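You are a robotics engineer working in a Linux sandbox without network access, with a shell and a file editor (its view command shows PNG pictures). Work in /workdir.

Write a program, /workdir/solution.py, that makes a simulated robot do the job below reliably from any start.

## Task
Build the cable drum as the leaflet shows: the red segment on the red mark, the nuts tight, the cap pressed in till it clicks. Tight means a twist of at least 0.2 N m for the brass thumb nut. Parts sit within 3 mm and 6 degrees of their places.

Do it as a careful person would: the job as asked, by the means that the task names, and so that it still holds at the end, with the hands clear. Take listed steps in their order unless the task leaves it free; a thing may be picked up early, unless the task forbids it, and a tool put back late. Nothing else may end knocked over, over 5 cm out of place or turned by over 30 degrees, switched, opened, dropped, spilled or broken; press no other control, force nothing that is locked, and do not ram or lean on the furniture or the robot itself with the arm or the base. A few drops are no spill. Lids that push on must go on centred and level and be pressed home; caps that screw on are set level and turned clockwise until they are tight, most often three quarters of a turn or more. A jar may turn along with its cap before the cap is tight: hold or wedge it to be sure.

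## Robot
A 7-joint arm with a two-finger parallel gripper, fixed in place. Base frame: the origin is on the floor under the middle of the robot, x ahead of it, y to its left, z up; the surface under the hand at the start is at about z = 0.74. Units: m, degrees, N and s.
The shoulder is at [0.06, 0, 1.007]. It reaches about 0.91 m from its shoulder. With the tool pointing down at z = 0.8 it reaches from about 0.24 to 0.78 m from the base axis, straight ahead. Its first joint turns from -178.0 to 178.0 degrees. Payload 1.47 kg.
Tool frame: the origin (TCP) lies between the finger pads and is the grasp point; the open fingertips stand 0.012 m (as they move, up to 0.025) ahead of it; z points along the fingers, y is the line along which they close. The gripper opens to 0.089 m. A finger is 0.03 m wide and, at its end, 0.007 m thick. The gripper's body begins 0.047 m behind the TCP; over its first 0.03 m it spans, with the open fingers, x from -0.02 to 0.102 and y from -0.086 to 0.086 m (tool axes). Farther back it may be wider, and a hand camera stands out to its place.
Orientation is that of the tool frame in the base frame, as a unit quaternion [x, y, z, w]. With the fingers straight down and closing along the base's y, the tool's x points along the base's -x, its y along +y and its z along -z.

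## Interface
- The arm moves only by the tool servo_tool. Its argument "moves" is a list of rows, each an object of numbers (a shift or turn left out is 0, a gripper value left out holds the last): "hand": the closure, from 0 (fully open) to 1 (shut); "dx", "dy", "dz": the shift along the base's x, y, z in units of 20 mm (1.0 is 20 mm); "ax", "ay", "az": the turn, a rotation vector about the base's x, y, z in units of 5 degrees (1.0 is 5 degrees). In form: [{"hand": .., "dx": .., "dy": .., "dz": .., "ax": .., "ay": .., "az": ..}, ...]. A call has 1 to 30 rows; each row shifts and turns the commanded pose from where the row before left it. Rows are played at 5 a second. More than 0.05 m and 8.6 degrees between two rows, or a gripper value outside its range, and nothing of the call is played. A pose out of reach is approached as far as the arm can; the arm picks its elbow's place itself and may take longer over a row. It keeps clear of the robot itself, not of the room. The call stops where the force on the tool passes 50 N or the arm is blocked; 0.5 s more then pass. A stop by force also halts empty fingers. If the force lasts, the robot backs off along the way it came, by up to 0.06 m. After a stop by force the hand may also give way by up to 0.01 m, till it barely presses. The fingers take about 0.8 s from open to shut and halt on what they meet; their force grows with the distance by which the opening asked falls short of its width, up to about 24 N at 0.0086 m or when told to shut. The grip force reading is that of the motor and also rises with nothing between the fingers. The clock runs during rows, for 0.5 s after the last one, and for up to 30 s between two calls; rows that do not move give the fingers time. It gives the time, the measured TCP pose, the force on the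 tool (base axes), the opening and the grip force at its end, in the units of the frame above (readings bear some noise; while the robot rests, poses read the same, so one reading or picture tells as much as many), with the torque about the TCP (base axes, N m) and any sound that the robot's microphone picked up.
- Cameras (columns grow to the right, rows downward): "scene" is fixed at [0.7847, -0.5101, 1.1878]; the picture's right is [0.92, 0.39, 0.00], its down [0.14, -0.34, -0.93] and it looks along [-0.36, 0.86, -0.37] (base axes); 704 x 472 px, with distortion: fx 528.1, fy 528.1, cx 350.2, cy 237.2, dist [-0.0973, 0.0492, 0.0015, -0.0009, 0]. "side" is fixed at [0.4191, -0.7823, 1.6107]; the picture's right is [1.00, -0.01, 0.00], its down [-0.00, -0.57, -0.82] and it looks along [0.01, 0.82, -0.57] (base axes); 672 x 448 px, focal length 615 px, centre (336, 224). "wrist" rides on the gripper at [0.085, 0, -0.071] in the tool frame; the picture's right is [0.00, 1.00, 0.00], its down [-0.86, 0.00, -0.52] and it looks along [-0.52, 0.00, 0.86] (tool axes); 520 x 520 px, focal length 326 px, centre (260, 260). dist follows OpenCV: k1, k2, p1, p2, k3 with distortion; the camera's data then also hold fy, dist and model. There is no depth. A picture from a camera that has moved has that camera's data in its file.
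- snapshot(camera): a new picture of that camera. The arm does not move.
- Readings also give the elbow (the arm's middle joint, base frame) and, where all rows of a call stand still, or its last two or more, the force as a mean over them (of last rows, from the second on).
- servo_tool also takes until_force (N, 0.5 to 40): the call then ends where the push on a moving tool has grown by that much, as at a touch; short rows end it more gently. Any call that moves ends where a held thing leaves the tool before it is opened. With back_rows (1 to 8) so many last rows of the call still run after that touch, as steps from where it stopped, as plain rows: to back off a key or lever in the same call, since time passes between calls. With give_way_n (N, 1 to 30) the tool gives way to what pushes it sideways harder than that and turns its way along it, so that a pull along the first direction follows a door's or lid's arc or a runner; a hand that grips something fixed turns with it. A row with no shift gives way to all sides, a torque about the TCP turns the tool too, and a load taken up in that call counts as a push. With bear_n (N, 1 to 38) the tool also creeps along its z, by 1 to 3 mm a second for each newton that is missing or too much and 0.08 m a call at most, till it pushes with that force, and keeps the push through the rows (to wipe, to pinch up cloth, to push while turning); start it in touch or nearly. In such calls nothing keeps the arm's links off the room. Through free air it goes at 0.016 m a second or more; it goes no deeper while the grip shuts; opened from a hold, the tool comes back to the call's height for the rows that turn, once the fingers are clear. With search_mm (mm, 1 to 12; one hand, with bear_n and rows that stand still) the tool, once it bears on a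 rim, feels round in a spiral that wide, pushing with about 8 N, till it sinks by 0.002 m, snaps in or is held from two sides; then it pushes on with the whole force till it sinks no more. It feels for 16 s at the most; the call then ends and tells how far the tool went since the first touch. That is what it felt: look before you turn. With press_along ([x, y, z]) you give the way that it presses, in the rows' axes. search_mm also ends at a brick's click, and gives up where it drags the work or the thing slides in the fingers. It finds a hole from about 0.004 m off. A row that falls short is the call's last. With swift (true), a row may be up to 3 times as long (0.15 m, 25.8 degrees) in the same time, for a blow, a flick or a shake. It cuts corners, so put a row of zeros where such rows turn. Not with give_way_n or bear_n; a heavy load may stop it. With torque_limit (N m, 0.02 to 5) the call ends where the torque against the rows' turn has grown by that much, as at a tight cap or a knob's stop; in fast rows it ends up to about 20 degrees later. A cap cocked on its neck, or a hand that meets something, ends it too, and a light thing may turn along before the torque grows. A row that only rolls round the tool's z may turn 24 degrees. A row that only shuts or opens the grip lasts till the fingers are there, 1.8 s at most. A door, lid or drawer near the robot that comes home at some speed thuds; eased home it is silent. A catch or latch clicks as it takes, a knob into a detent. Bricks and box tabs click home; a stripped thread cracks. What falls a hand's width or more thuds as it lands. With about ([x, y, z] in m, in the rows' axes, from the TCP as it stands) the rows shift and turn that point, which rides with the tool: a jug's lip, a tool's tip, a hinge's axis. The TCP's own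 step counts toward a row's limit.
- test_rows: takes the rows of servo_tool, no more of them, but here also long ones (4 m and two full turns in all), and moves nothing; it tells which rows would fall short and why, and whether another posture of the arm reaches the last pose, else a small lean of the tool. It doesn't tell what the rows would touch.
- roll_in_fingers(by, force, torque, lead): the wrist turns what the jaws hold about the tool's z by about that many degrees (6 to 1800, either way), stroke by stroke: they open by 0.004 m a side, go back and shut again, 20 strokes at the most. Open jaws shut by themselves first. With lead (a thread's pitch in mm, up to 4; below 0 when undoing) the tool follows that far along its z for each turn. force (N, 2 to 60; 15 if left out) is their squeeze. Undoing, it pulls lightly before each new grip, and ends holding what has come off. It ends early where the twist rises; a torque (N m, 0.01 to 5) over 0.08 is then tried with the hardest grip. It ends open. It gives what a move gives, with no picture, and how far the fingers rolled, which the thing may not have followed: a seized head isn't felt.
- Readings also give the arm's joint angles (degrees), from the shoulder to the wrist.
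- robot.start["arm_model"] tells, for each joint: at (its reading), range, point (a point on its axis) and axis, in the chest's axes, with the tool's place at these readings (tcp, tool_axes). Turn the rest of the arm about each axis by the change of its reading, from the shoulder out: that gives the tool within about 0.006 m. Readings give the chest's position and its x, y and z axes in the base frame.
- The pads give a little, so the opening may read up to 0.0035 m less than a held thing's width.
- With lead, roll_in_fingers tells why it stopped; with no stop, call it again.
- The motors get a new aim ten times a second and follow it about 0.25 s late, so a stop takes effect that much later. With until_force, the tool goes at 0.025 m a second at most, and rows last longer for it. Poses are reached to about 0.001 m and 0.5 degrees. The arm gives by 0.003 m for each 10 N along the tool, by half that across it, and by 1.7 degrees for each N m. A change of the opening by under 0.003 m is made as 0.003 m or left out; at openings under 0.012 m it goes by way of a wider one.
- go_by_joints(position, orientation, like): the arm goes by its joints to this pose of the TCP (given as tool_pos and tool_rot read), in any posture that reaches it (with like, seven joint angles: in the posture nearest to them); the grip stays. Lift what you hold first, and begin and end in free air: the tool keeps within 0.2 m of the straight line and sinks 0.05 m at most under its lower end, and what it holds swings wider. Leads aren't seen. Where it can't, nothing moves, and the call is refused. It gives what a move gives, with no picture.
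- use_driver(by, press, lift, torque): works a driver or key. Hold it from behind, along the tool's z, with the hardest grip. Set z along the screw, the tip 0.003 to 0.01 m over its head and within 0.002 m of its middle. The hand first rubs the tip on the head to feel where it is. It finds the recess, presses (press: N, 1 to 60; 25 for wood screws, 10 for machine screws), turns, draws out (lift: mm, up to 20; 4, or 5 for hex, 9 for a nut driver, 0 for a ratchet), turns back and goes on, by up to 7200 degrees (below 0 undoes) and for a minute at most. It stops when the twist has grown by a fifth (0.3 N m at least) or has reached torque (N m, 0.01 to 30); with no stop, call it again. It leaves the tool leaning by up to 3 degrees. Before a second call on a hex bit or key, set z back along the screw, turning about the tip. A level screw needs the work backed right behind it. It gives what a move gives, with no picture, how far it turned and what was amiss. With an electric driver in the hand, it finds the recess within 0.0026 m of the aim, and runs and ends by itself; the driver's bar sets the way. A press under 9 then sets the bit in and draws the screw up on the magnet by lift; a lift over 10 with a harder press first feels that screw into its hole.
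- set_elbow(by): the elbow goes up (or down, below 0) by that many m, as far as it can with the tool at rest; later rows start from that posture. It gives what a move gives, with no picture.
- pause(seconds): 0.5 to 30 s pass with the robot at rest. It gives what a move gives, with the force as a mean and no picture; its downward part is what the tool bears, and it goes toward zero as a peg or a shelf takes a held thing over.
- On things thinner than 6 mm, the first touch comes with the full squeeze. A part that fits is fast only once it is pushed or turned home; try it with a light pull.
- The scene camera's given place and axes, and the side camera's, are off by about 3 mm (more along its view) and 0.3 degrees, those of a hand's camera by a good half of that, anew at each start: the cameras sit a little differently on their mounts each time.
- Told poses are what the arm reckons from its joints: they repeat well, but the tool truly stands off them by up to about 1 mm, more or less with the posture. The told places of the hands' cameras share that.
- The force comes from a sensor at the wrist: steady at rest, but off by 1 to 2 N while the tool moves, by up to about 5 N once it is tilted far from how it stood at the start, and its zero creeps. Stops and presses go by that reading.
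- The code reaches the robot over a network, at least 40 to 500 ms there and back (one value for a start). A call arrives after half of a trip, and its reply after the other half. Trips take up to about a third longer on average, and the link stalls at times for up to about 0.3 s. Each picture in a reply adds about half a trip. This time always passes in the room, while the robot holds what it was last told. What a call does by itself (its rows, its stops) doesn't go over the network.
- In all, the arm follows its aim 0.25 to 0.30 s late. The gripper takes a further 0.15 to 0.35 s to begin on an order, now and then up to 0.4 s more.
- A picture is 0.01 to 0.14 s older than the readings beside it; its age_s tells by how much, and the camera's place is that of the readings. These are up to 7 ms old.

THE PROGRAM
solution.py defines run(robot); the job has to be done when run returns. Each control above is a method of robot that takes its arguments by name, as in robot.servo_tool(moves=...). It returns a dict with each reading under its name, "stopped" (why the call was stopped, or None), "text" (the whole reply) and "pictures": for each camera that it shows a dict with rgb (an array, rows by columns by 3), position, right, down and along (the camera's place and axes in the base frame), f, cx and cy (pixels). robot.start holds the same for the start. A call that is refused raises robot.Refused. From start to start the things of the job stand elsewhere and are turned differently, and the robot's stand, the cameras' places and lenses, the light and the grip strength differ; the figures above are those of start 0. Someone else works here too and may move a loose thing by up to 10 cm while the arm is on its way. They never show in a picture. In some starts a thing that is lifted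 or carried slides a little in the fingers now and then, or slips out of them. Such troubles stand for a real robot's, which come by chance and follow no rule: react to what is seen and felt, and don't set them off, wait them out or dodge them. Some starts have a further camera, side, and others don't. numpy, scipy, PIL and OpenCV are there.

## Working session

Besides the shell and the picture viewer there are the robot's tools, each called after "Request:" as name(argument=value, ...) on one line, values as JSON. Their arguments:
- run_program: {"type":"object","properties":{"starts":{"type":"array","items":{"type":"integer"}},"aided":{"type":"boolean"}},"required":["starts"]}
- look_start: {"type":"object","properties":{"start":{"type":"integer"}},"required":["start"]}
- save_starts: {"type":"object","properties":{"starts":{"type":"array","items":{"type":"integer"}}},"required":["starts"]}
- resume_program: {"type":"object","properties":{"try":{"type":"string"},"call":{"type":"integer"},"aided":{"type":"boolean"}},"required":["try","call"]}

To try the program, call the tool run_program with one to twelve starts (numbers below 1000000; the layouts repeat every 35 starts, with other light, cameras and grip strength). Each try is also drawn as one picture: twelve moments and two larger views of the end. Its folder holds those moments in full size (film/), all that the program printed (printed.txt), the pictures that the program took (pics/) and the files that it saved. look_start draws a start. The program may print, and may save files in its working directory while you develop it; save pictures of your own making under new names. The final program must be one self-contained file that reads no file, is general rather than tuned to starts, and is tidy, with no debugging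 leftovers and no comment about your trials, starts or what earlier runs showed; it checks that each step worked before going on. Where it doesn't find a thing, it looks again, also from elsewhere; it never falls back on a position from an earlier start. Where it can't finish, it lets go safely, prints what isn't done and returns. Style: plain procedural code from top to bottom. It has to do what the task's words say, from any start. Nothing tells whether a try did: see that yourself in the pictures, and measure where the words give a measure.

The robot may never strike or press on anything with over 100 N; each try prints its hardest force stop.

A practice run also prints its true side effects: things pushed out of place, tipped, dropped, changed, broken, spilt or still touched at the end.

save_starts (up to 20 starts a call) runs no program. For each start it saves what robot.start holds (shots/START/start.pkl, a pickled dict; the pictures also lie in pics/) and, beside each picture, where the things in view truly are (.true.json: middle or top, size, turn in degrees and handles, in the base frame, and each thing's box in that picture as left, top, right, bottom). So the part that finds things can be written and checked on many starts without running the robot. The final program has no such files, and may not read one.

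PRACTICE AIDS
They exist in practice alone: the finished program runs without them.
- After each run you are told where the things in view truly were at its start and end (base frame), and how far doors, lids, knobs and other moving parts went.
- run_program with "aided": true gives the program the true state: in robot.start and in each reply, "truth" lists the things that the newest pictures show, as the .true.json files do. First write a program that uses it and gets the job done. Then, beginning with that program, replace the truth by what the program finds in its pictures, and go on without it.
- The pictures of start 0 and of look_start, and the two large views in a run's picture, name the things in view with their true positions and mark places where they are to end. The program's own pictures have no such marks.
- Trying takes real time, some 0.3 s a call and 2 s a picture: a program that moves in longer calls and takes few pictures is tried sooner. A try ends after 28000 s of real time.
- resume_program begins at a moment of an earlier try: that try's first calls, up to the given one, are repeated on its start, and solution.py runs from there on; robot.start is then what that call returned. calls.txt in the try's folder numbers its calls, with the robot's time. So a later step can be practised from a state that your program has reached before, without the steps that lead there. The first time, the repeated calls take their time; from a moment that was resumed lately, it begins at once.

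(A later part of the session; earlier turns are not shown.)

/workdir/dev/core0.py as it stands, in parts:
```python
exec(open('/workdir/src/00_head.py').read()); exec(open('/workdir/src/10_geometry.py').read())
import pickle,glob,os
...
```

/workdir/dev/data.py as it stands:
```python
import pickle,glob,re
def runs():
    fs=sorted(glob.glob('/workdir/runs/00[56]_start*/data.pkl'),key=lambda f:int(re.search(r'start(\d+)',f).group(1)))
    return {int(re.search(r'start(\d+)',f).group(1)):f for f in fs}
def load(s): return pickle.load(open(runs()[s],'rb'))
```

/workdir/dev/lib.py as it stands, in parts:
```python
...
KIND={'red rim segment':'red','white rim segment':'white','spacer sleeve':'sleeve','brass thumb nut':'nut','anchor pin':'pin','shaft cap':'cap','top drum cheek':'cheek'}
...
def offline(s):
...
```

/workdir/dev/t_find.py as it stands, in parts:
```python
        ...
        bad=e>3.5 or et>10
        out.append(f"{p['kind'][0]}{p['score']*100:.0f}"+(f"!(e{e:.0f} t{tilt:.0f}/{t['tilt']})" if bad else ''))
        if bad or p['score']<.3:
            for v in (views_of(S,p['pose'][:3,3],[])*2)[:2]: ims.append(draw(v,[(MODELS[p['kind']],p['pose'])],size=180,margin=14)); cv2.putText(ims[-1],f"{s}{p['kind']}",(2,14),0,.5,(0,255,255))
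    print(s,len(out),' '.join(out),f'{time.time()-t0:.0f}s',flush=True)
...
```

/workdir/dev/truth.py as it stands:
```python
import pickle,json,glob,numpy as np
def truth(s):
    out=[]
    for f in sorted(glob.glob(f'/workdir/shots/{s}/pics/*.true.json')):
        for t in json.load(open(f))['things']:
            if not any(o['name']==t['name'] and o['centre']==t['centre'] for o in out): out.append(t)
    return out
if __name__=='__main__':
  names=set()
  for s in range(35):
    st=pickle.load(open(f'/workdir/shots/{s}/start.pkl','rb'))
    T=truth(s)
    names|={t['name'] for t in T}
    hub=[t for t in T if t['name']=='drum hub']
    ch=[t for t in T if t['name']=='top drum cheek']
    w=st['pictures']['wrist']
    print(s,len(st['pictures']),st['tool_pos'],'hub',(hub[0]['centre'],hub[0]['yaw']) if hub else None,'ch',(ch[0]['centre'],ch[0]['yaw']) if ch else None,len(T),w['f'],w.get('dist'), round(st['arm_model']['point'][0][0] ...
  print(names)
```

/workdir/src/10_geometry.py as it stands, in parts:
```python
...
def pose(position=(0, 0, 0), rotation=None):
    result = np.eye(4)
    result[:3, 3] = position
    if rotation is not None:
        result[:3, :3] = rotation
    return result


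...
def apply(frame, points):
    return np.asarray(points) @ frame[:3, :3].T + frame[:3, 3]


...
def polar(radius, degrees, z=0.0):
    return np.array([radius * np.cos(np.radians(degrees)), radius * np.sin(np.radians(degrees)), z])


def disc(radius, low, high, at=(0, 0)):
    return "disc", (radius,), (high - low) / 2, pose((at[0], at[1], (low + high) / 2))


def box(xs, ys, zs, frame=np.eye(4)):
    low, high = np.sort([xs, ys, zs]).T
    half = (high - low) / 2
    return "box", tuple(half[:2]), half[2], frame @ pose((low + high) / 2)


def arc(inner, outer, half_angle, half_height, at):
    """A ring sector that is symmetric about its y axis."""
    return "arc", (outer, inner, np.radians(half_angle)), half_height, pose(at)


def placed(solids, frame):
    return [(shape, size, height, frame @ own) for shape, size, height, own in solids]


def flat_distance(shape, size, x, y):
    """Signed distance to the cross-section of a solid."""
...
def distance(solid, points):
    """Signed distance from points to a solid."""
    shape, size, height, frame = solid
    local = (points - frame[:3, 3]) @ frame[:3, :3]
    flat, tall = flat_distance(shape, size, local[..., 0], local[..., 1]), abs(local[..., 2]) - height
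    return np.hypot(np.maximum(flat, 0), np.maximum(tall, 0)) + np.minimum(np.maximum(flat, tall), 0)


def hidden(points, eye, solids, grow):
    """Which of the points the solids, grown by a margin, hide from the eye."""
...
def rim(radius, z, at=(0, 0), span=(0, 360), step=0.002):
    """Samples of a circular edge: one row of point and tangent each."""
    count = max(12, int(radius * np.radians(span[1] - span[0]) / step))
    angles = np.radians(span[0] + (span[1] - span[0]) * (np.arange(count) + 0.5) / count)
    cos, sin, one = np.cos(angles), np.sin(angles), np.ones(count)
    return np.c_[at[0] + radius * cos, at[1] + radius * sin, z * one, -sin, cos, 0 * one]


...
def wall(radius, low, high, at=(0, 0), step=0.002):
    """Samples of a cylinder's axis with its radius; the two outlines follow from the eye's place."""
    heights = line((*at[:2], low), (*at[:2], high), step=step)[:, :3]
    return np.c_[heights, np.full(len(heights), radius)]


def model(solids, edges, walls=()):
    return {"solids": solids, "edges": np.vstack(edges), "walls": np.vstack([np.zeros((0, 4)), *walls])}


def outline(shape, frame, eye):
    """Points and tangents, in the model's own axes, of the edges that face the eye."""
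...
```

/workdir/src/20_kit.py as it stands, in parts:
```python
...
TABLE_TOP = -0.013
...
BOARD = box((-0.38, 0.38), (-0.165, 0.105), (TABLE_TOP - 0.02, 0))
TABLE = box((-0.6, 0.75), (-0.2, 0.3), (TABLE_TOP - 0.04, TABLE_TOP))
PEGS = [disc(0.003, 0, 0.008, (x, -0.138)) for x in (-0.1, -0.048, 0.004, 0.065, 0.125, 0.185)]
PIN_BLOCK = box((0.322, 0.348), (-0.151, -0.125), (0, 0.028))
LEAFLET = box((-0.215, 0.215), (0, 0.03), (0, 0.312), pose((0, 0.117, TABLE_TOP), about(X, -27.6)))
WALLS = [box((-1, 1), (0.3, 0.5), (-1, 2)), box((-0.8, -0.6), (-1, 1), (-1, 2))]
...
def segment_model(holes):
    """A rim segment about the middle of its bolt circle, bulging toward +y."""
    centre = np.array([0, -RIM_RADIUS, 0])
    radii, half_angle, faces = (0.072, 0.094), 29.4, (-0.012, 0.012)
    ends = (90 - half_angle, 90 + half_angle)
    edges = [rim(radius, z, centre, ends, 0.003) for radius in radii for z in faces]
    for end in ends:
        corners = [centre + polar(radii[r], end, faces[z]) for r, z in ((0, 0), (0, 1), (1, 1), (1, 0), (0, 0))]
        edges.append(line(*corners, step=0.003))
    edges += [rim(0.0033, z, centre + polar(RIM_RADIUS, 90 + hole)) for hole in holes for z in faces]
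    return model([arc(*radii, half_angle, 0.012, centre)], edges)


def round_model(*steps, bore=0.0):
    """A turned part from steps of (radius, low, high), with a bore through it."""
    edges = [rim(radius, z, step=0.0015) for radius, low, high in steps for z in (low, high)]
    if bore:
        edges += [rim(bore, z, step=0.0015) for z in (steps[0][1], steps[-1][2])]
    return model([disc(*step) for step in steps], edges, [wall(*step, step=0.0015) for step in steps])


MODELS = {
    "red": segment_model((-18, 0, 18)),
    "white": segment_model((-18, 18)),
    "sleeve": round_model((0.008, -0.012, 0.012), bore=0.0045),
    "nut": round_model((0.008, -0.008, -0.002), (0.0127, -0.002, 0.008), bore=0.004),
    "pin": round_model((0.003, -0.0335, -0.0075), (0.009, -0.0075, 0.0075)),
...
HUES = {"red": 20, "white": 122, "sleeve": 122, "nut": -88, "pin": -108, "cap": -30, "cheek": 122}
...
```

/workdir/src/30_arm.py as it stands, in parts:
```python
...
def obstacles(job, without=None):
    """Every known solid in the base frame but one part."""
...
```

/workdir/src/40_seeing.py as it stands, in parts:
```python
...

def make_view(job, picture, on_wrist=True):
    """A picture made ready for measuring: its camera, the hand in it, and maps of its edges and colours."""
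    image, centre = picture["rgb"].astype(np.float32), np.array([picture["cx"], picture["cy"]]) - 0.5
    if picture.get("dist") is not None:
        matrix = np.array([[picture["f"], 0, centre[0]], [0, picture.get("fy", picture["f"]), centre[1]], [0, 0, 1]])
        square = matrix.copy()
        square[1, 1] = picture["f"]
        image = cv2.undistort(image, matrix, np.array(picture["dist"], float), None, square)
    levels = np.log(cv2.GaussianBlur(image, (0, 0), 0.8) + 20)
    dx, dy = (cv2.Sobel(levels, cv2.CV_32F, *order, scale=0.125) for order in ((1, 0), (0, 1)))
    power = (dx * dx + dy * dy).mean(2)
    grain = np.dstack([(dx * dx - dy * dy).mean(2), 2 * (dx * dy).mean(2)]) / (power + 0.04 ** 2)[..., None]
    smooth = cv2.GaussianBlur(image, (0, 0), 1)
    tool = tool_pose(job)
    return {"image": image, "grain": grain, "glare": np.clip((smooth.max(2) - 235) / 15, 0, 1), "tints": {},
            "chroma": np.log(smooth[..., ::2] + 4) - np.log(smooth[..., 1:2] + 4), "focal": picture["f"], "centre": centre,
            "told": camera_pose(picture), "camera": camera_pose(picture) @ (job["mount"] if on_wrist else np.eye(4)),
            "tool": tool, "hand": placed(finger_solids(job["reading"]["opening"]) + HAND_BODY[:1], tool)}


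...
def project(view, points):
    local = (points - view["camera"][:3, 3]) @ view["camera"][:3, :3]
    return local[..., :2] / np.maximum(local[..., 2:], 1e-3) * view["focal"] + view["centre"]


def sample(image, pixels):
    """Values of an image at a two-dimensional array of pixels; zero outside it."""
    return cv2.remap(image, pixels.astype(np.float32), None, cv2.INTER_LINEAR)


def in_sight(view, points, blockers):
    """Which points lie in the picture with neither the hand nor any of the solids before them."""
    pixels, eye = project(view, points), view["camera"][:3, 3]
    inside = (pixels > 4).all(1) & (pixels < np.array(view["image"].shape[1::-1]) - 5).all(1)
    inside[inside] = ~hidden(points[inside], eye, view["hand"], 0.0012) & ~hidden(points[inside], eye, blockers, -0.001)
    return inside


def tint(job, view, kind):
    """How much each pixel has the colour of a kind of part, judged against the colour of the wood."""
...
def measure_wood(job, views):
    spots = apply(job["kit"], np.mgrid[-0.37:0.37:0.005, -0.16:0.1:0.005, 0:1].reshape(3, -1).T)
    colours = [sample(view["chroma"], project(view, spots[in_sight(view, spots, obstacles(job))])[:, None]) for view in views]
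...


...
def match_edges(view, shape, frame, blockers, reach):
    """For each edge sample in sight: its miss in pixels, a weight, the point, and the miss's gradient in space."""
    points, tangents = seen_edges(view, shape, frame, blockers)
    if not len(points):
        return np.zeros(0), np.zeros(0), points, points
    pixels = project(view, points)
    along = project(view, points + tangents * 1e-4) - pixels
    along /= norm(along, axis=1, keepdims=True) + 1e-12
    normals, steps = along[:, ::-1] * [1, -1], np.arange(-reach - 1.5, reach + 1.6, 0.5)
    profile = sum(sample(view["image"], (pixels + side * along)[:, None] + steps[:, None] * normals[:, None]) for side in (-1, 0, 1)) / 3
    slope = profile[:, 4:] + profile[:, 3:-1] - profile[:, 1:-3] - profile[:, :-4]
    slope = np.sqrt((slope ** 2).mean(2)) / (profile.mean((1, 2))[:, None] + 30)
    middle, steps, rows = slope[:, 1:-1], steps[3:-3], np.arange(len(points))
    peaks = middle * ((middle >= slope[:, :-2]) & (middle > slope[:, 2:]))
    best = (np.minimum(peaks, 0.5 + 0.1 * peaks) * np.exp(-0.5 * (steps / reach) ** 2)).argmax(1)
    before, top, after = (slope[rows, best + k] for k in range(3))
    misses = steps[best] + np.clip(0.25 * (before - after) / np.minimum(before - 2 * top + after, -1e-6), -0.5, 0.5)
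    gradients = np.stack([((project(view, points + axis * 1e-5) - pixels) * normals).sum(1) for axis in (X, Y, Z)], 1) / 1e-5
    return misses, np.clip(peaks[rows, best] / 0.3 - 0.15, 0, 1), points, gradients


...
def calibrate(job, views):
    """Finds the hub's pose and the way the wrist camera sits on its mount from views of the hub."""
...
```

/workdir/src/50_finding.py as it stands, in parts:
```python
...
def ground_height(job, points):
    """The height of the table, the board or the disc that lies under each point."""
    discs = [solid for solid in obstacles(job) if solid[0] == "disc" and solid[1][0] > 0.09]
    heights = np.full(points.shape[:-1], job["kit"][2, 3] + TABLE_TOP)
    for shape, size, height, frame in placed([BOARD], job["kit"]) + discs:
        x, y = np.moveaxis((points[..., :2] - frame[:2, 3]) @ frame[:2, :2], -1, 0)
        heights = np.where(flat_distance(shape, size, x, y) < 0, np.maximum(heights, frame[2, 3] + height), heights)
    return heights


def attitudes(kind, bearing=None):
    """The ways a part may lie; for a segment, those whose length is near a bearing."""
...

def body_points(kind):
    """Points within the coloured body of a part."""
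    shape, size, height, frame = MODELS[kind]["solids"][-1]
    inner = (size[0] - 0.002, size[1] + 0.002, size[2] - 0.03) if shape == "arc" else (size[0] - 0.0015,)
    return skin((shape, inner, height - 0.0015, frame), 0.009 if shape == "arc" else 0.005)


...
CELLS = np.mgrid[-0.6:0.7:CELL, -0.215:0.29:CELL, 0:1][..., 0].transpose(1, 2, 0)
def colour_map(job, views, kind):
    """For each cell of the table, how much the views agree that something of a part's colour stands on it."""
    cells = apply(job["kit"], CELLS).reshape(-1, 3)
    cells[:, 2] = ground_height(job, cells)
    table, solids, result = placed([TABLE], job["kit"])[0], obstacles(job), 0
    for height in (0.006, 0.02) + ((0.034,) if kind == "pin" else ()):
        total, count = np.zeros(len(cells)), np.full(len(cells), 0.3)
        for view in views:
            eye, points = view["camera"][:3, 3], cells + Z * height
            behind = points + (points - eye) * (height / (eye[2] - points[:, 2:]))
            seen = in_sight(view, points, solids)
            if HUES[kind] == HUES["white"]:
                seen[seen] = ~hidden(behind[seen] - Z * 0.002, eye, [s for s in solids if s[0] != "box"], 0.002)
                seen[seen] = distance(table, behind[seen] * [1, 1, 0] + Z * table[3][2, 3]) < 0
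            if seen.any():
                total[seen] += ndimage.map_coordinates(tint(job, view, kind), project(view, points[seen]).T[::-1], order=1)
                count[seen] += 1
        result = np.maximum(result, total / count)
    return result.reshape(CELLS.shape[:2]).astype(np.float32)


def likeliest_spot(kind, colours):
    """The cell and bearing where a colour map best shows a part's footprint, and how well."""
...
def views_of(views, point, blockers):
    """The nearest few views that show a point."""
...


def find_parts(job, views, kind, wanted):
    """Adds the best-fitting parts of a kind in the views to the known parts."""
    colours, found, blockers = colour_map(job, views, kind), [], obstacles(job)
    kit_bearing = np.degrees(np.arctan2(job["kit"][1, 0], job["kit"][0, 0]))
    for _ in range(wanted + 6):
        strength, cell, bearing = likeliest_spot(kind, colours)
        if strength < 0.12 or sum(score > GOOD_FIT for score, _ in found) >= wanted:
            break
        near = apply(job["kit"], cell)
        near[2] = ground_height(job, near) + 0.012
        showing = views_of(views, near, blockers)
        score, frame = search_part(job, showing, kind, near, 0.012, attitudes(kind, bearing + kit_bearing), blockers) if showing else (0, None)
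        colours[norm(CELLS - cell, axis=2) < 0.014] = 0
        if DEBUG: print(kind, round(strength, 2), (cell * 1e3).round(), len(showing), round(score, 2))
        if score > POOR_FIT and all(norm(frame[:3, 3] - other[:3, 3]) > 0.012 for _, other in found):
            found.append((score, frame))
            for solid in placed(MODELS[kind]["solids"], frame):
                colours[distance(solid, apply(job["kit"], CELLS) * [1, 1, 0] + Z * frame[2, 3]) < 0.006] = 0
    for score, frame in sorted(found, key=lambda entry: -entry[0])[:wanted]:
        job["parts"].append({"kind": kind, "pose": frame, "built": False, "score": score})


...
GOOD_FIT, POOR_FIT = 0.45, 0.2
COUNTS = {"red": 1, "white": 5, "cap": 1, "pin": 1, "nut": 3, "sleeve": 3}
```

View /workdir/view/a.png

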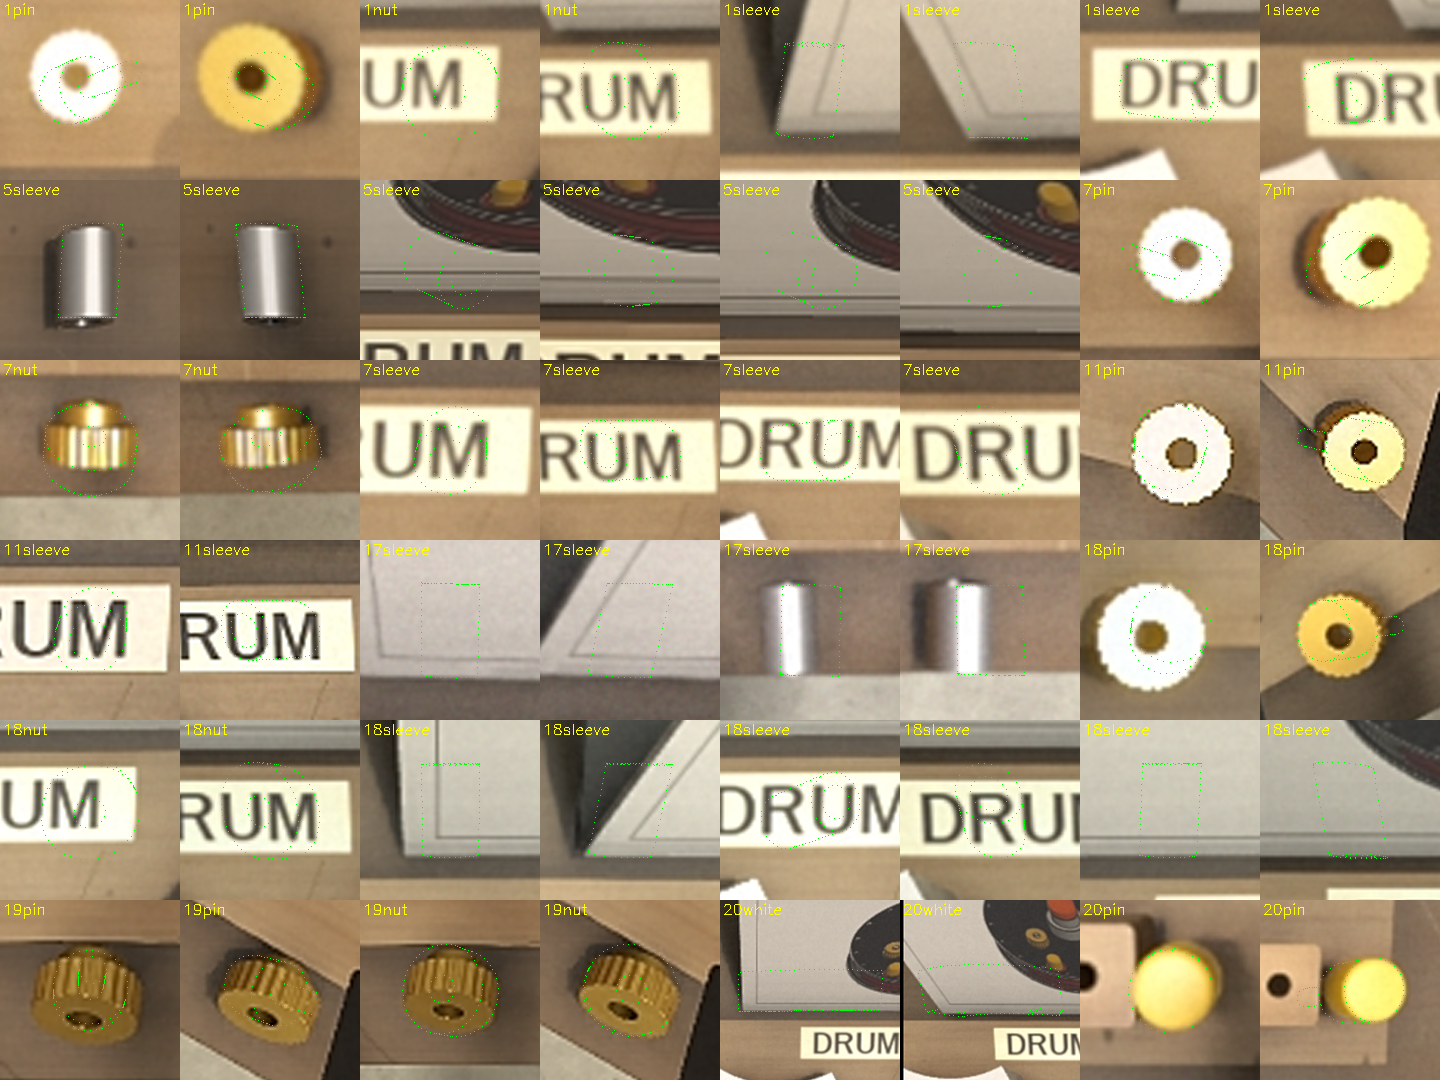

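```bash
cd /workdir && python3 - <<'E'
exec(open('/workdir/dev/lib.py').read())
ims=[]
for s in (18,33):
    job,V,st=offline(s); calibrate(job,[v for v in V if v['tag']=='hub'])
    for v in V: v['camera']=v['told']@job['mount']
    S=[v for v in V if v['tag']=='survey']+V[:1]
    job['parts']=[dict(kind='cheek',pose=job['kit']@pose((.255,0,.013)))]
    measure_wood(job,S)
    for k in('white','nut','pin'):
        m=colour_map(job,S,k); ims.append(cv2.resize((m.T[::-1]*255).astype(np.uint8),None,fx=1.7,fy=1.7))
cv2.imwrite('view/b.png',np.hstack([np.vstack(ims[:3]),np.vstack(ims[3:])]))
E
```

```text
(no output)
```

View /workdir/view/b.png

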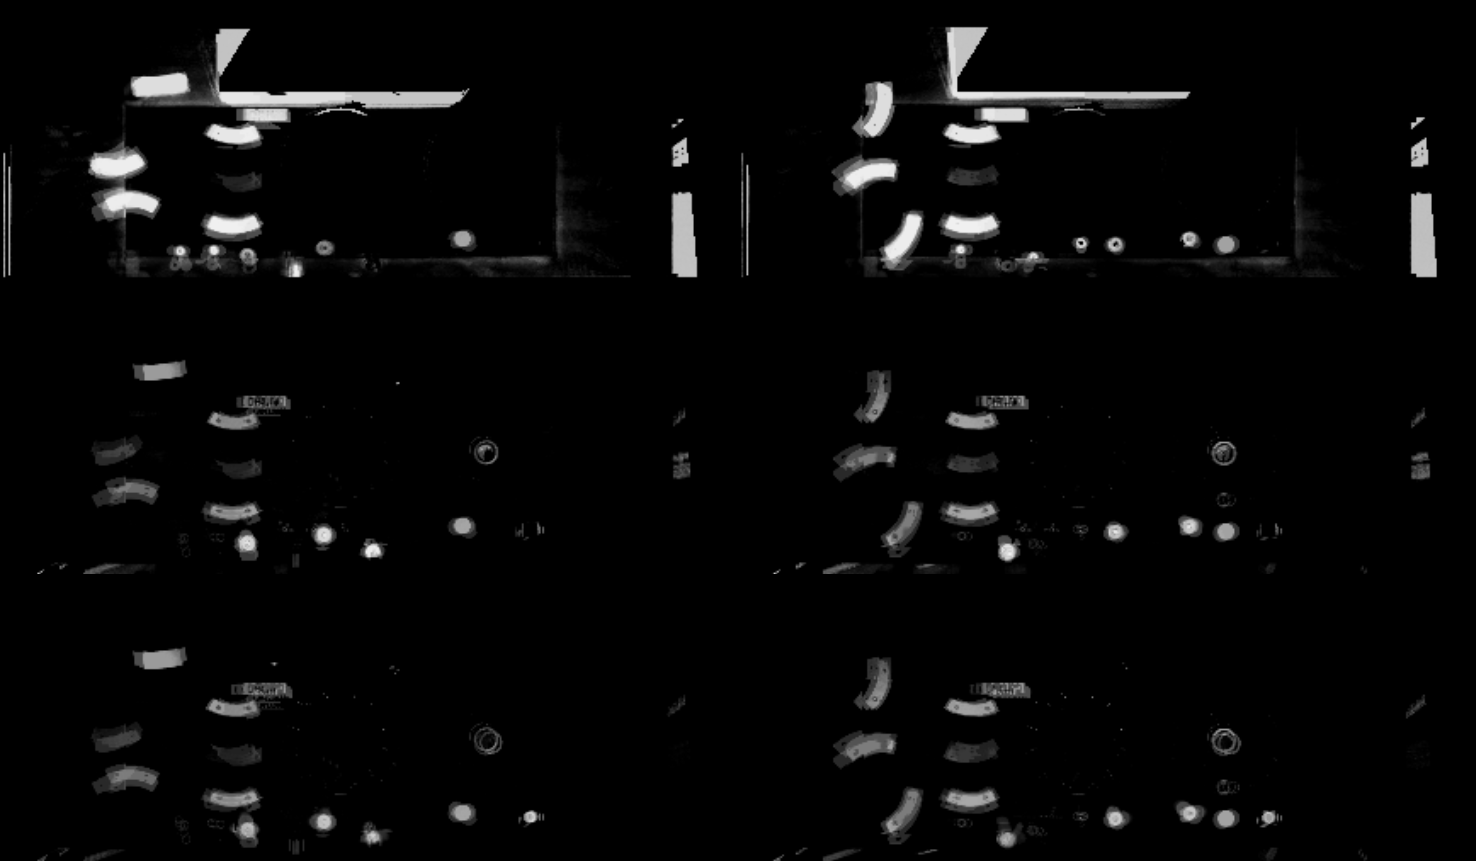

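```bash
cd /workdir && python3 - <<'E'
p='/workdir/src/20_kit.py'; s=open(p).read()
s=s.replace("TABLE = box((-0.6, 0.75)","TABLE = box((-0.585, 0.585)")
s=s.replace("WALLS =","PRINTED = [LEAFLET, box((-0.218, 0.218), (0.11, 0.3), (TABLE_TOP, 0)), box((-0.167, -0.089), (0.078, 0.1), (-0.002, 0))]\nWALLS =")
open(p,'w').write(s)
p='/workdir/src/40_seeing.py'; s=open(p).read()
s=s.replace('''    levels = np.log(cv2.GaussianBlur(image, (0, 0), 0.8) + 20)
''','''    levels = stress_colour(np.log(cv2.GaussianBlur(image, (0, 0), 0.9) + 20))
''')
s=s.replace('''def make_view(''','''def stress_colour(levels):
    """Scales up colour against brightness, so that outlines count for more than shadows and highlights."""
    return STRESS * levels - (STRESS-1) * levels.mean(-1, keepdims=True)

STRESS=3
def make_view(''')
s=s.replace('''    slope = np.sqrt((slope ** 2).mean(2)) / (profile.mean((1, 2))[:, None] + 30)
''','''    slope = np.sqrt((stress_colour(slope / (profile.mean(1, keepdims=True) + 30)) ** 2).mean(2))
''')
open(p,'w').write(s)
p='/workdir/src/50_finding.py'; s=open(p).read()
a=s.index("    table, solids, result"); b=s.index("            if seen.any():")
s=s[:a]+'''    table, solids, result = placed([TABLE], job["kit"])[0], obstacles(job), 0
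    alike = placed(PRINTED, job["kit"]) + [solid for solid in solids if solid[0] != "box" and solid[1][0] > 0.007 and HUES[kind] == HUES["white"]]
    for height in (0.008, 0.016, 0.024) + ((0.038,) if kind == "pin" else ()):
        total, count = np.zeros(len(cells)), np.full(len(cells), 0.3)
        for view in views:
            eye, points = view["camera"][:3, 3], cells + Z * height
            behind = points + (points - eye) * (height / (eye[2] - points[:, 2:]))
            seen = in_sight(view, points, solids)
            seen[seen] = ~hidden(behind[seen], eye, alike, 0.002)
            if HUES[kind] == HUES["white"]:
                seen[seen] = distance(table, behind[seen] * [1, 1, 0] + Z * table[3][2, 3]) < 0
'''+s[b:]
s=s.replace('"pin": 1, "nut": 3,','"nut": 3, "pin": 1,')
open(p,'w').write(s)
E
python3 dev/t_find.py
```

```text
1 13 r82 w81 w80 w78 w76 w76 c84 n84 n66 n35 s73 s63 s48!(e166 t62/0) 10s
5 14 r87 w83 w83 w82 w81 w80 c88 n86 n84 n61 p52 s72 s48!(e8 t93/90) s48 10s
7 13 r86 w84 w83 w81 w80 w79 c85 n85 n49 n47!(e7 t52/90) s68 s61 s48 10s
11 13 r87 w83 w80 w80 w79 w79 c88 n86 n82 n52 s72 s59!(e3 t14/0) s56 10s
17 14 r84 w82 w80 w79 w79 w78 c83 n84 n73!(e5 t4/180) n73 p68 s72 s67 s39!(e293 t102/0) 12s
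18 13 r86 w83 w82 w80 w80 w62!(e2 t77/90) c85 n86 n86 n48!(e5 t36/66) s74!(e294 t73/0) s71 s68 12s
19 14 r87 w84 w83 w82 w81 w64 c88 n86 n83 n64 p30!(e143 t157/0) s73 s65!(e3 t16/0) s64 12s
20 14 r87 w80 w79 w78 w77 w67 c86 n85 n50 n46!(e176 t171/0) p29!(e187 t163/0) s78!(e5 t19/0) s72 s69 11s
25 14 r85 w84 w81 w81 w79 w76 c84 n84 n60 n45!(e436 t105/0) p74 s71!(e2 t10/0) s54 s39!(e40 t90/0) 13s
27 14 r85 w82 w81 w79 w77 w77 c85 n55 n54 n50!(e529 t90/0) p76 s69 s56 s47!(e4 t97/90) 13s
30 14 r81 w83 w79 w78 w73 w72 c84 n85 n79 n58 p55!(e20 t161/91) s69!(e3 t13/0) s64 s61!(e2 t10/0) 12s
33 13 r85 w83 w81 w79 w79 w79 c82 n84 n82 n79 s73 s72 s69 12s
34 13 r85 w81 w80 w79 w78 w78 c84 n82 n62 n56!(e3 t8/55) s75 s50 s49 12s
```

View /workdir/view/a.png

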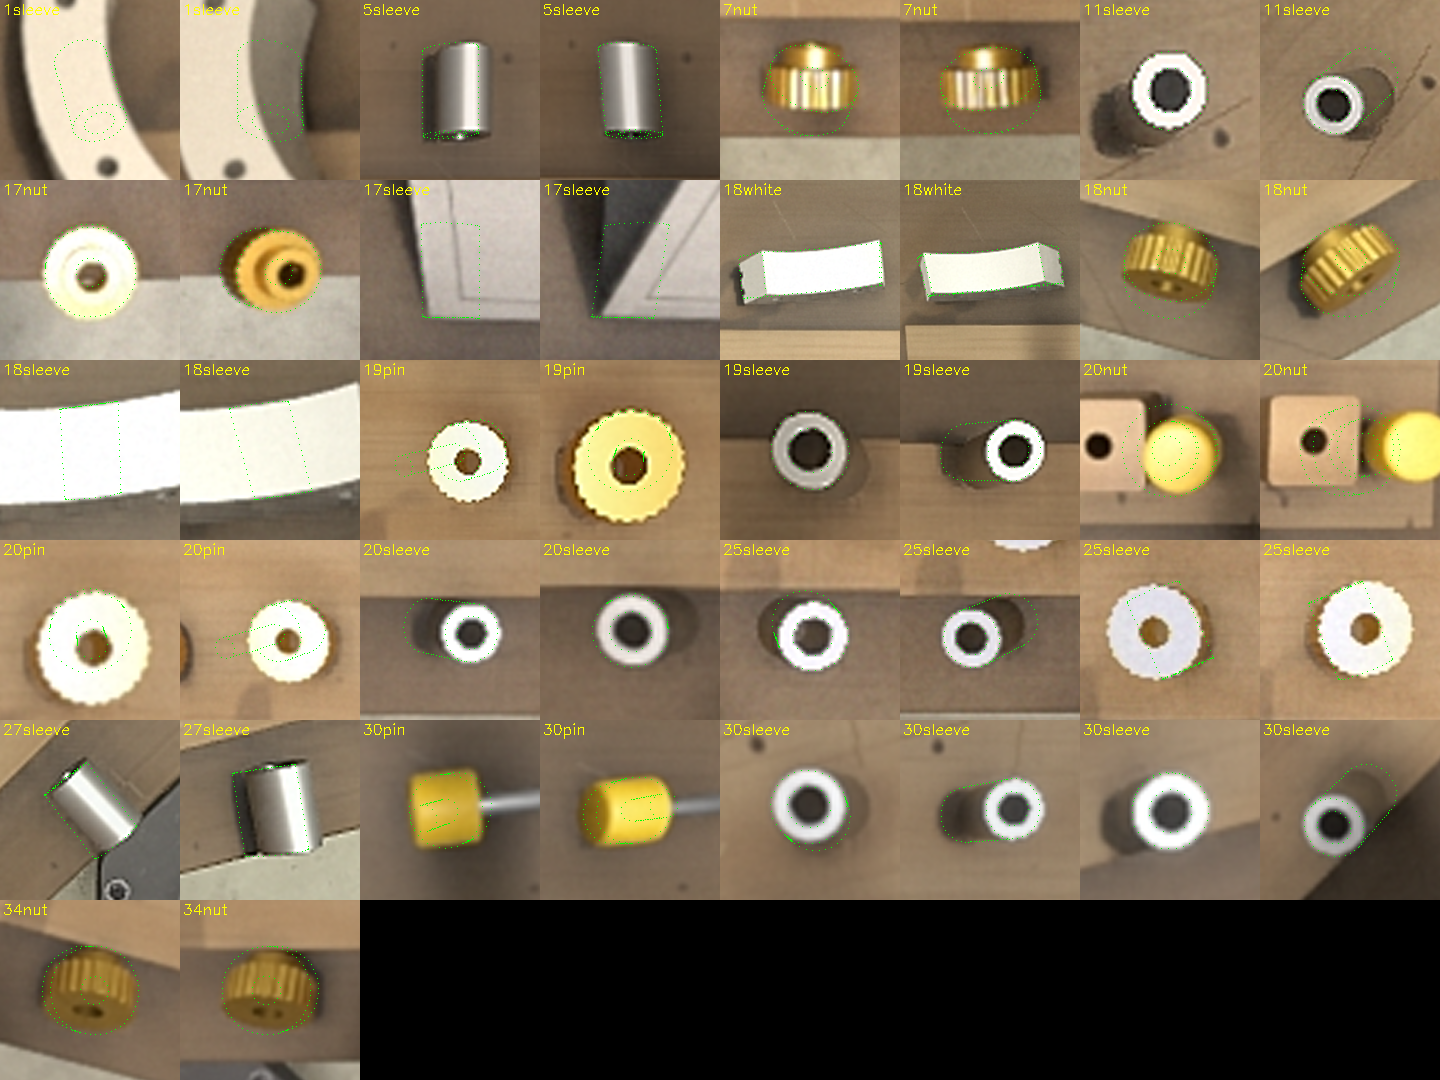

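```bash
cd /workdir && python3 - <<'E'
p='/workdir/src/50_finding.py'; s=open(p).read()
a=s.index("def body_points"); b=s.index("CELL = ")
s=s[:a]+'''def template(view, kind, frame, blockers):
    """What a part at a pose should show, as a patch of edge grain and colour, with the pixel of its corner."""
    shape = MODELS[kind]
    points, tangents = outline(shape, frame, view["camera"][:3, 3])
    points, tangents = apply(frame, points), tangents @ frame[:3, :3].T
    pixels, seen = project(view, points), in_sight(view, points, blockers) if blockers is not None else np.ones(len(points), bool)
    corner = np.floor(pixels.min(0)).astype(int) - 8
    patch = np.zeros((*np.minimum(np.ceil(pixels.max(0) - corner).astype(int)[::-1] + 9, 600), 3), np.float32)
    x, y = (project(view, points + tangents * 1e-4) - pixels)[seen].T
    grain = np.c_[y * y - x * x, -2 * x * y] / (x * x + y * y + 1e-9)[:, None] / max(seen.sum(), 0.7 * len(seen))
    columns, rows = np.minimum(np.round(pixels[seen] - corner).astype(int), 599).T
    np.add.at(patch[..., :2], (rows, columns), 0.5 * grain)
    body = np.zeros(patch.shape[:2], np.uint8)
    for piece in shape["pieces"]:
        cv2.fillConvexPoly(body, cv2.convexHull(np.round((project(view, apply(frame, piece)) - corner) * 8).astype(np.int32)), 1, shift=3)
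    around = cv2.dilate(body, np.ones((7, 7), np.uint8)) - body
    patch[..., 2] = 0.5 * (body / (body.sum() + 1) - around / (around.sum() + 1))
    return patch, corner


def evidence(job, view, kind, blur):
    grain = cv2.GaussianBlur(view["grain"], (0, 0), blur) * (0.7 + 0.4 * blur)
    return np.dstack([grain, tint(job, view, kind)])


def window(image, corner, size):
    """A part of an image, filled up with zeros beyond its borders."""
    return cv2.warpAffine(image, np.c_[np.eye(2), -corner], (int(size[1]), int(size[0])), flags=cv2.INTER_NEAREST)


def quality(views, maps, kind, frame, blockers):
    """How well the views bear out a part at a pose, by its edges and its colour, from 0 to about 1."""
    patches = [template(view, kind, frame, blockers) for view in views]
    return np.mean([(window(image, corner, patch.shape) * patch).sum() for image, (patch, corner) in zip(maps, patches)])


def is_level(frame):
    upward = abs(frame[2, :3])
    return upward[2] > 0.999 or upward[2] < 0.04


def search_part(job, views, kind, near, spread, rotations, blockers):
    """Tries a part at rest in many ways around a point, and fits the best; gives (quality, pose)."""
    shape, trials = MODELS[kind], []
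    grid = np.mgrid[-1:1:19j, -1:1:19j, 0:1].reshape(3, -1).T * spread
    scales = [view["focal"] / norm(near - view["camera"][:3, 3]) for view in views]
    rough = [evidence(job, view, kind, 0.001 * scale) for view, scale in zip(views, scales)]
    floor = ground_height(job, np.mgrid[-0.1:0.1:201j, -0.1:0.1:201j, 0:1][..., 0].T + near).astype(np.float32)
    for rotation in rotations:
        hull, places, scores = shape["edges"][::3, :3] @ rotation.T, grid + near, 0
        places[:, 2] = (sample(floor, (grid[:, None, :2] + hull[:, :2] + 0.1) / 0.001) - hull[:, 2]).max(1)
        middle = places[len(places) // 2]
        for view, image in zip(views, rough):
            patch, corner = template(view, kind, pose(middle, rotation), None)
            shifts = project(view, places) - project(view, middle)
            margin = int(min(abs(shifts).max(), 100)) + 1
            response = cv2.matchTemplate(window(image, corner - margin, np.add(patch.shape, 2 * margin)), patch, cv2.TM_CCORR)
            scores += sample(response, shifts[:, None] + margin)[:, 0]
        trials.append((scores.max(), pose(places[scores.argmax()], rotation)))
    trials = [frame for _, frame in sorted(trials, key=lambda trial: -trial[0])]
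    level = [frame for frame in trials if is_level(frame)]
    chosen = [frame for frame in level if abs(frame[2, 2]) > 0.5][:2] + [frame for frame in level if abs(frame[2, 2]) < 0.5][:2]
    fits = [fit(views, shape, frame, blockers, (3, 2, 2), AT_REST) for frame in chosen]
    fits += [fit(views, shape, frame, blockers, (4, 3, 3, 2, 2), LEANING) for frame in trials[:5]]
    sharp = [evidence(job, view, kind, 0.6) for view in views]
    scores = [quality(views, sharp, kind, frame, blockers) for frame in fits]
    best = np.argmax(np.add(scores, (np.arange(len(fits)) < len(chosen)) * 0.04))
    return scores[best], fits[best]


AT_REST, LEANING = (0.004, 0.004, 0.0003, 0.003, 0.003, 0.3), (0.003, 0.003, 0.001, 0.15, 0.15, 0.3)


def overlaps(kind, frame, solids):
    """Whether a part at this pose would lie well inside one of the solids."""
    inner = apply(frame, np.array([piece.mean(0) for piece in MODELS[kind]["pieces"]]))
    return any(distance(solid, inner).min() < 0.003 for solid in solids)


'''+s[b:]
s=s.replace("near[2] = ground_height(job, near) + 0.012","near[2] = ground_height(job, near) + (0.035 if kind == \"pin\" else 0.018)")
s=s.replace("if score > POOR_FIT and all(","if score > POOR_FIT and not overlaps(kind, frame, [solid for solid in blockers if solid[0] != \"box\" and solid[1][0] > 0.007] + placed(PRINTED[:1], job[\"kit\"])) and all(")
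open(p,'w').write(s)
p='/workdir/src/20_kit.py'; s=open(p).read()
s=s.replace('''    return model([arc(*radii, half_angle, 0.012, centre)], edges)''','''    cuts = np.array([[centre + polar(radius, angle, z) for radius in radii for z in faces] for angle in np.linspace(*ends, 6)])
    return model([arc(*radii, half_angle, 0.012, centre)], edges, pieces=np.concatenate([cuts[:-1], cuts[1:]], 1))''')
s=s.replace('''    return model([disc(*step) for step in steps], edges, [wall(*step, step=0.0015) for step in steps])''','''    pieces = [np.vstack([rim(radius, z, step=0.003)[:, :3] for z in (low, high)]) for radius, low, high in steps if radius > 0.005]
    return model([disc(*step) for step in steps], edges, [wall(*step, step=0.0015) for step in steps], pieces)''')
s=s.replace("LEAFLET = box((-0.215, 0.215), (0, 0.03), (0, 0.312), pose((0, 0.117, TABLE_TOP)","LEAFLET = box((-0.215, 0.215), (0, 0.03), (0, 0.312), pose((0, 0.115, TABLE_TOP)")
open(p,'w').write(s)
p='/workdir/src/10_geometry.py'; s=open(p).read()
s=s.replace('''def model(solids, edges, walls=()):
    return {"solids": solids, "edges": np.vstack(edges), "walls": np.vstack([np.zeros((0, 4)), *walls])}''','''def model(solids, edges, walls=(), pieces=()):
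    """A shape: its solids, its sharp edges, its round walls, and corner points of its coloured convex pieces."""
    return {"solids": solids, "edges": np.vstack(edges), "walls": np.vstack([np.zeros((0, 4)), *walls]), "pieces": pieces}''')
open(p,'w').write(s)
E
python3 dev/t_find.py
```

```text
Traceback (most recent call last):
  File "/workdir/dev/t_find.py", line 14, in <module>
    for k,n in COUNTS.items(): find_parts(job,S,k,n)
                               ~~~~~~~~~~^^^^^^^^^^^
  File "/workdir/src/50_finding.py", line 160, in find_parts
    score, frame = search_part(job, showing, kind, near, 0.012, attitudes(kind, bearing + kit_bearing), blockers) if showing else (0, None)
                   ~~~~~~~~~~~^^^^^^^^^^^^^^^^^^^^^^^^^^^^^^^^^^^^^^^^^^^^^^^^^^^^^^^^^^^^^^^^^^^^^^^^^^^^^^^^^^^
  File "/workdir/src/50_finding.py", line 81, in search_part
    response = cv2.matchTemplate(window(image, corner - margin, np.add(patch.shape, 2 * margin)), patch, cv2.TM_CCORR)
cv2.error: OpenCV(4.12.0) /io/opencv/modules/imgproc/src/templmatch.cpp:1168: error: (-215:Assertion failed) (depth == CV_8U || depth == CV_32F) && type == _templ.type() && _img.dims() <= 2 in function 'matchTemplate'
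```

View /workdir/view/a.png

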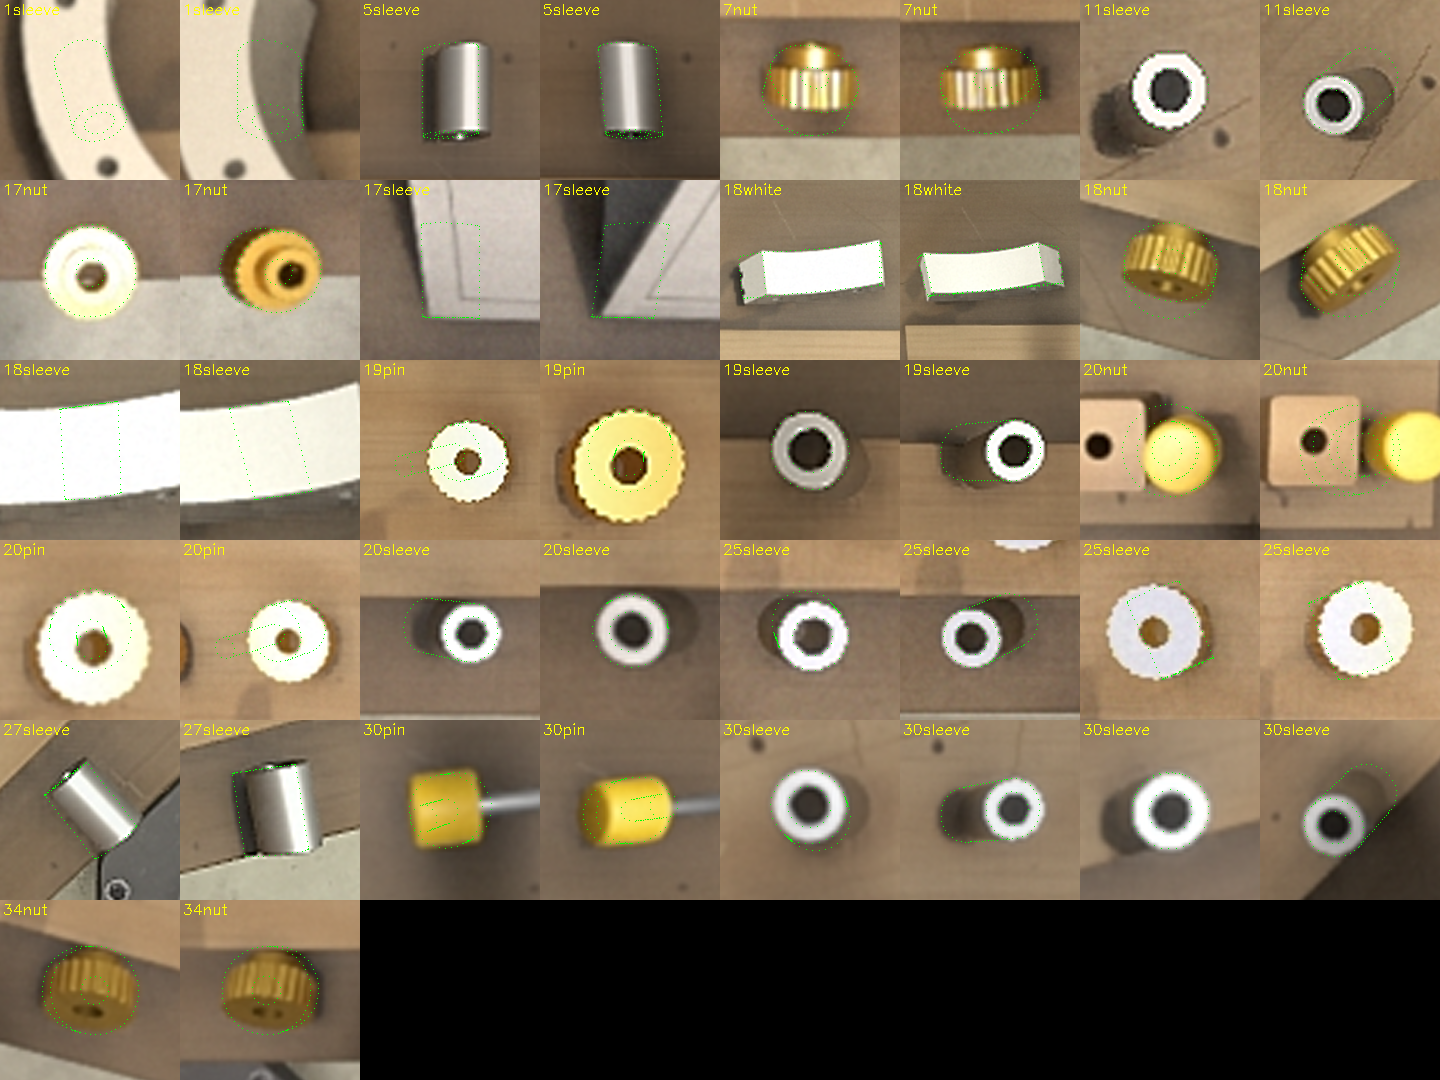

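```bash
cd /workdir && sed -i 's/    return np.dstack(\[grain, tint(job, view, kind)\])/    return np.dstack([grain, tint(job, view, kind)]).astype(np.float32)/' src/50_finding.py && python3 dev/t_find.py
```

```text
1 14 r70 w76 w75 w73 w69 w69 c73 n72 n64 n45 p71 s58 s57 s45 17s
5 14 r78 w79 w78 w78 w76 w76 c78 n70 n63 n47!(e70 t180/0) p27!(e780 t90/91) s58 s53 s41 22s
7 14 r77 w78 w77 w73 w72 w70 c74 n69 n54 n50 p67 s58 s57 s57 17s
11 14 r79 w80 w78 w75 w75 w72 c82 n70 n69 n68 p77 s63 s58 s55 15s
17 14 r67 w71 w71 w69 w69 w67 c71 n68 n67 n66 p72 s61 s59 s36!(e9 t90/90) 17s
18 14 r77 w76 w75 w74 w73 w61 c78 n71 n71 n62 p68 s62 s59 s32 18s
19 14 r77 w80 w78 w77 w76 w41 c82 n75 n75 n69 p73 s60 s60!(e3 t16/0) s58 22s
20 14 r78 w75 w74 w74 w71 w67 c79 n72 n66 n64 p74 s70!(e5 t18/0) s60 s54!(e4 t0/0) 17s
25 14 r77 w77 w75 w73 w72 w71 c70 n69 n57 n53 p59 s65 s58!(e4 t16/0) s37 19s
27 14 r78 w79 w78 w73 w73 w72 c70 n52 n52 n47!(e88 t180/0) p23!(e217 t42/180) s58 s53 s42!(e217 t90/90) 24s
30 14 r73 w77 w71 w69 w67 w43 c77 n70 n66 n54!(e259 t180/0) p32!(e209 t45/91) s60 s58 s54!(e3 t12/0) 27s
33 14 r76 w78 w75 w74 w74 w72 c75 n77 n70 n67 p60 s64 s62 s57 18s
34 14 r74 w78 w77 w75 w75 w69 c73 n67!(e4 t0/55) n65!(e4 t0/55) n63 p62 s60 s58 s43!(e298 t90/90) 22s
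```

```bash
cd /workdir && python3 - <<'E'
p='/workdir/src/50_finding.py'; s=open(p).read()
a=s.index("def find_parts"); 
s=s[:a]+'''def candidates(job, views, kind, wanted):
    """Fits of a part at the likeliest spots of the table, as (quality, kind, pose)."""
    colours, found, blockers = colour_map(job, views, kind), [], obstacles(job)
    kit_bearing = np.degrees(np.arctan2(job["kit"][1, 0], job["kit"][0, 0]))
    for _ in range(wanted + 8):
        strength, cell, bearing = likeliest_spot(kind, colours)
        if strength < 0.12 or sum(entry[0] > GOOD_FIT for entry in found) >= wanted:
            break
        colours[norm(CELLS - cell, axis=2) < 0.016] = 0
        near = apply(job["kit"], cell)
        near[2] = ground_height(job, near) + (0.035 if kind == "pin" else 0.018)
        showing = views_of(views, near, blockers)
        if showing:
            score, frame = search_part(job, showing, kind, near, 0.012, attitudes(kind, bearing + kit_bearing), blockers)
            if DEBUG: print(kind, round(strength, 2), (cell * 1e3).round(), len(showing), round(score, 2))
            if score > POOR_FIT and not overlaps(job, kind, frame) and all(norm((frame - entry[2])[:3, 3]) > 0.012 for entry in found):
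                found.append((score, kind, frame))
                for solid in placed(MODELS[kind]["solids"], frame):
                    colours[distance(solid, apply(job["kit"], CELLS) * [1, 1, 0] + Z * frame[2, 3]) < 0.006] = 0
    return found


def missing(job, kind):
    return COUNTS[kind] - sum(part["kind"] == kind for part in job["parts"])


def find_parts(job, views):
    """Adds what the views show of the missing parts to the known ones, the best fits first."""
    for kinds in (SEGMENTS, ("cap",), ("nut", "pin"), ("sleeve",)):
        found = [entry for kind in kinds if missing(job, kind) for entry in candidates(job, views, kind, missing(job, kind))]
        for score, kind, frame in sorted(found, key=lambda entry: -entry[0]):
            if missing(job, kind) and not overlaps(job, kind, frame):
                job["parts"].append({"kind": kind, "pose": frame, "built": False, "score": score})


DEBUG = False
SEGMENTS = ("red", "white")
GOOD_FIT, POOR_FIT = 0.55, 0.25
COUNTS = {"red": 1, "white": 5, "sleeve": 3, "cheek": 1, "nut": 3, "pin": 1, "cap": 1}
'''
a=s.index("def overlaps"); b=s.index("CELL = ")
s=s[:a]+'''def overlaps(job, kind, frame, without=None):
    """Whether a part at this pose would share its room with the leaflet, the hub or another part."""
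    solids = [solid for solid in obstacles(job, without) if solid[0] != "box" and solid[1][0] > 0.007] + placed([LEAFLET], job["kit"])
    inner = apply(frame, np.array([piece.mean(0) for piece in MODELS[kind]["pieces"]]))
    return any(distance(solid, inner).min() < 0.002 for solid in solids)


'''+s[b:]
s=s.replace("flat_distance(shape, size, x, y) < 0, np.maximum","flat_distance(shape, size, x, y) < -0.0015, np.maximum")
open(p,'w').write(s)
p='/workdir/dev/t_find.py'; s=open(p).read()
s=s.replace("    for k,n in COUNTS.items(): find_parts(job,S,k,n)\n","""    find_parts(job,S)
    C=[v for v in V if v['tag'].startswith('close')]
    for a,b in zip(C[::2],C[1::2]):
        p=min([p for p in job['parts'] if p['kind']==KIND[a['tag'][6:]]],key=lambda p:norm(project(a,p['pose'][:3,3])-[260,227]))
        p['score'],p['pose']=search_part(job,[a,b],p['kind'],p['pose'][:3,3],.012,attitudes(p['kind']),obstacles(job,p)); p['close']=[a,b]
""")
s=s.replace("""out.append(f"{p['kind'][0]}{""","""out.append(f"{p['kind'][0].upper() if 'close' in p else p['kind'][0]}{""")
s=s.replace("(views_of(S,p['pose'][:3,3],[])*2)[:2]","p.get('close') or (views_of(S,p['pose'][:3,3],[])*2)[:2]")
open(p,'w').write(s)
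E
(python3 dev/t_find.py 1 5 7 11 17 18 > /tmp/a.txt &  python3 dev/t_find.py 19 20 25 27 30 33 34 > /tmp/b.txt; wait); cat /tmp/a.txt /tmp/b.txt
```

```text
1 14 w76 w75 w73 w73 r70 w69 c73 n72 p71 n64 N49 s57 s54 S53 22s
5 14 w79 w78 w78 r78 w76 w76 c78 n70 n63 P64 n51 s58 S48 S51 25s
7 14 w78 w77 r77 w73 w72 w70 c74 n69 p67 n54 N48 s58 s57 S55 19s
11 14 w80 r79 w78 w75 w75 w72 c82 p77 n70 n69 N66 s63 s58 S58 17s
17 14 w71 w71 w69 w69 w67 r67 c71 P73 n68 n67 N62 s61 s59 s36!(e9 t90/90) 21s
18 14 r77 w76 w75 w74 w73 W62 c78 n71 n71 p68 N64 s62 s59 S53 24s
19 14 w80 w78 w77 r77 w76 W56 c82 n75 p73 n69 N65!(e2 t15/55) s60 s60!(e3 t16/0) s58 29s
20 14 r78 w75 w74 w74 w71 W51!(e1 t15/28) c79 P74 n72 n66 N66 s70!(e5 t18/0) s60 s56!(e4 t17/0) 21s
25 14 w77 r77 w75 w73 w72 w71 c70 n69 P60 n57 n53 S20 s58!(e4 t16/0) s42!(e282 t90/90) 24s
27 14 w79 r78 w78 w73 w73 w72 c70 P62 n52 n52 n45 s58 S55 s42!(e236 t90/0) 23s
30 14 w77 r73 w71 w69 w67 W57 c77 n70 n66 P57 n58 s60 s58 s55!(e3 t12/0) 31s
33 14 w78 r76 w75 w74 w74 w72 c75 N71 n70 n67 p60 s64 s62 s57 18s
34 14 w78 w77 w75 w75 r74 w69 c73 N61!(e3 t12/55) N67 n63 p62 S53 s58 s43!(e298 t90/90) 24s
```

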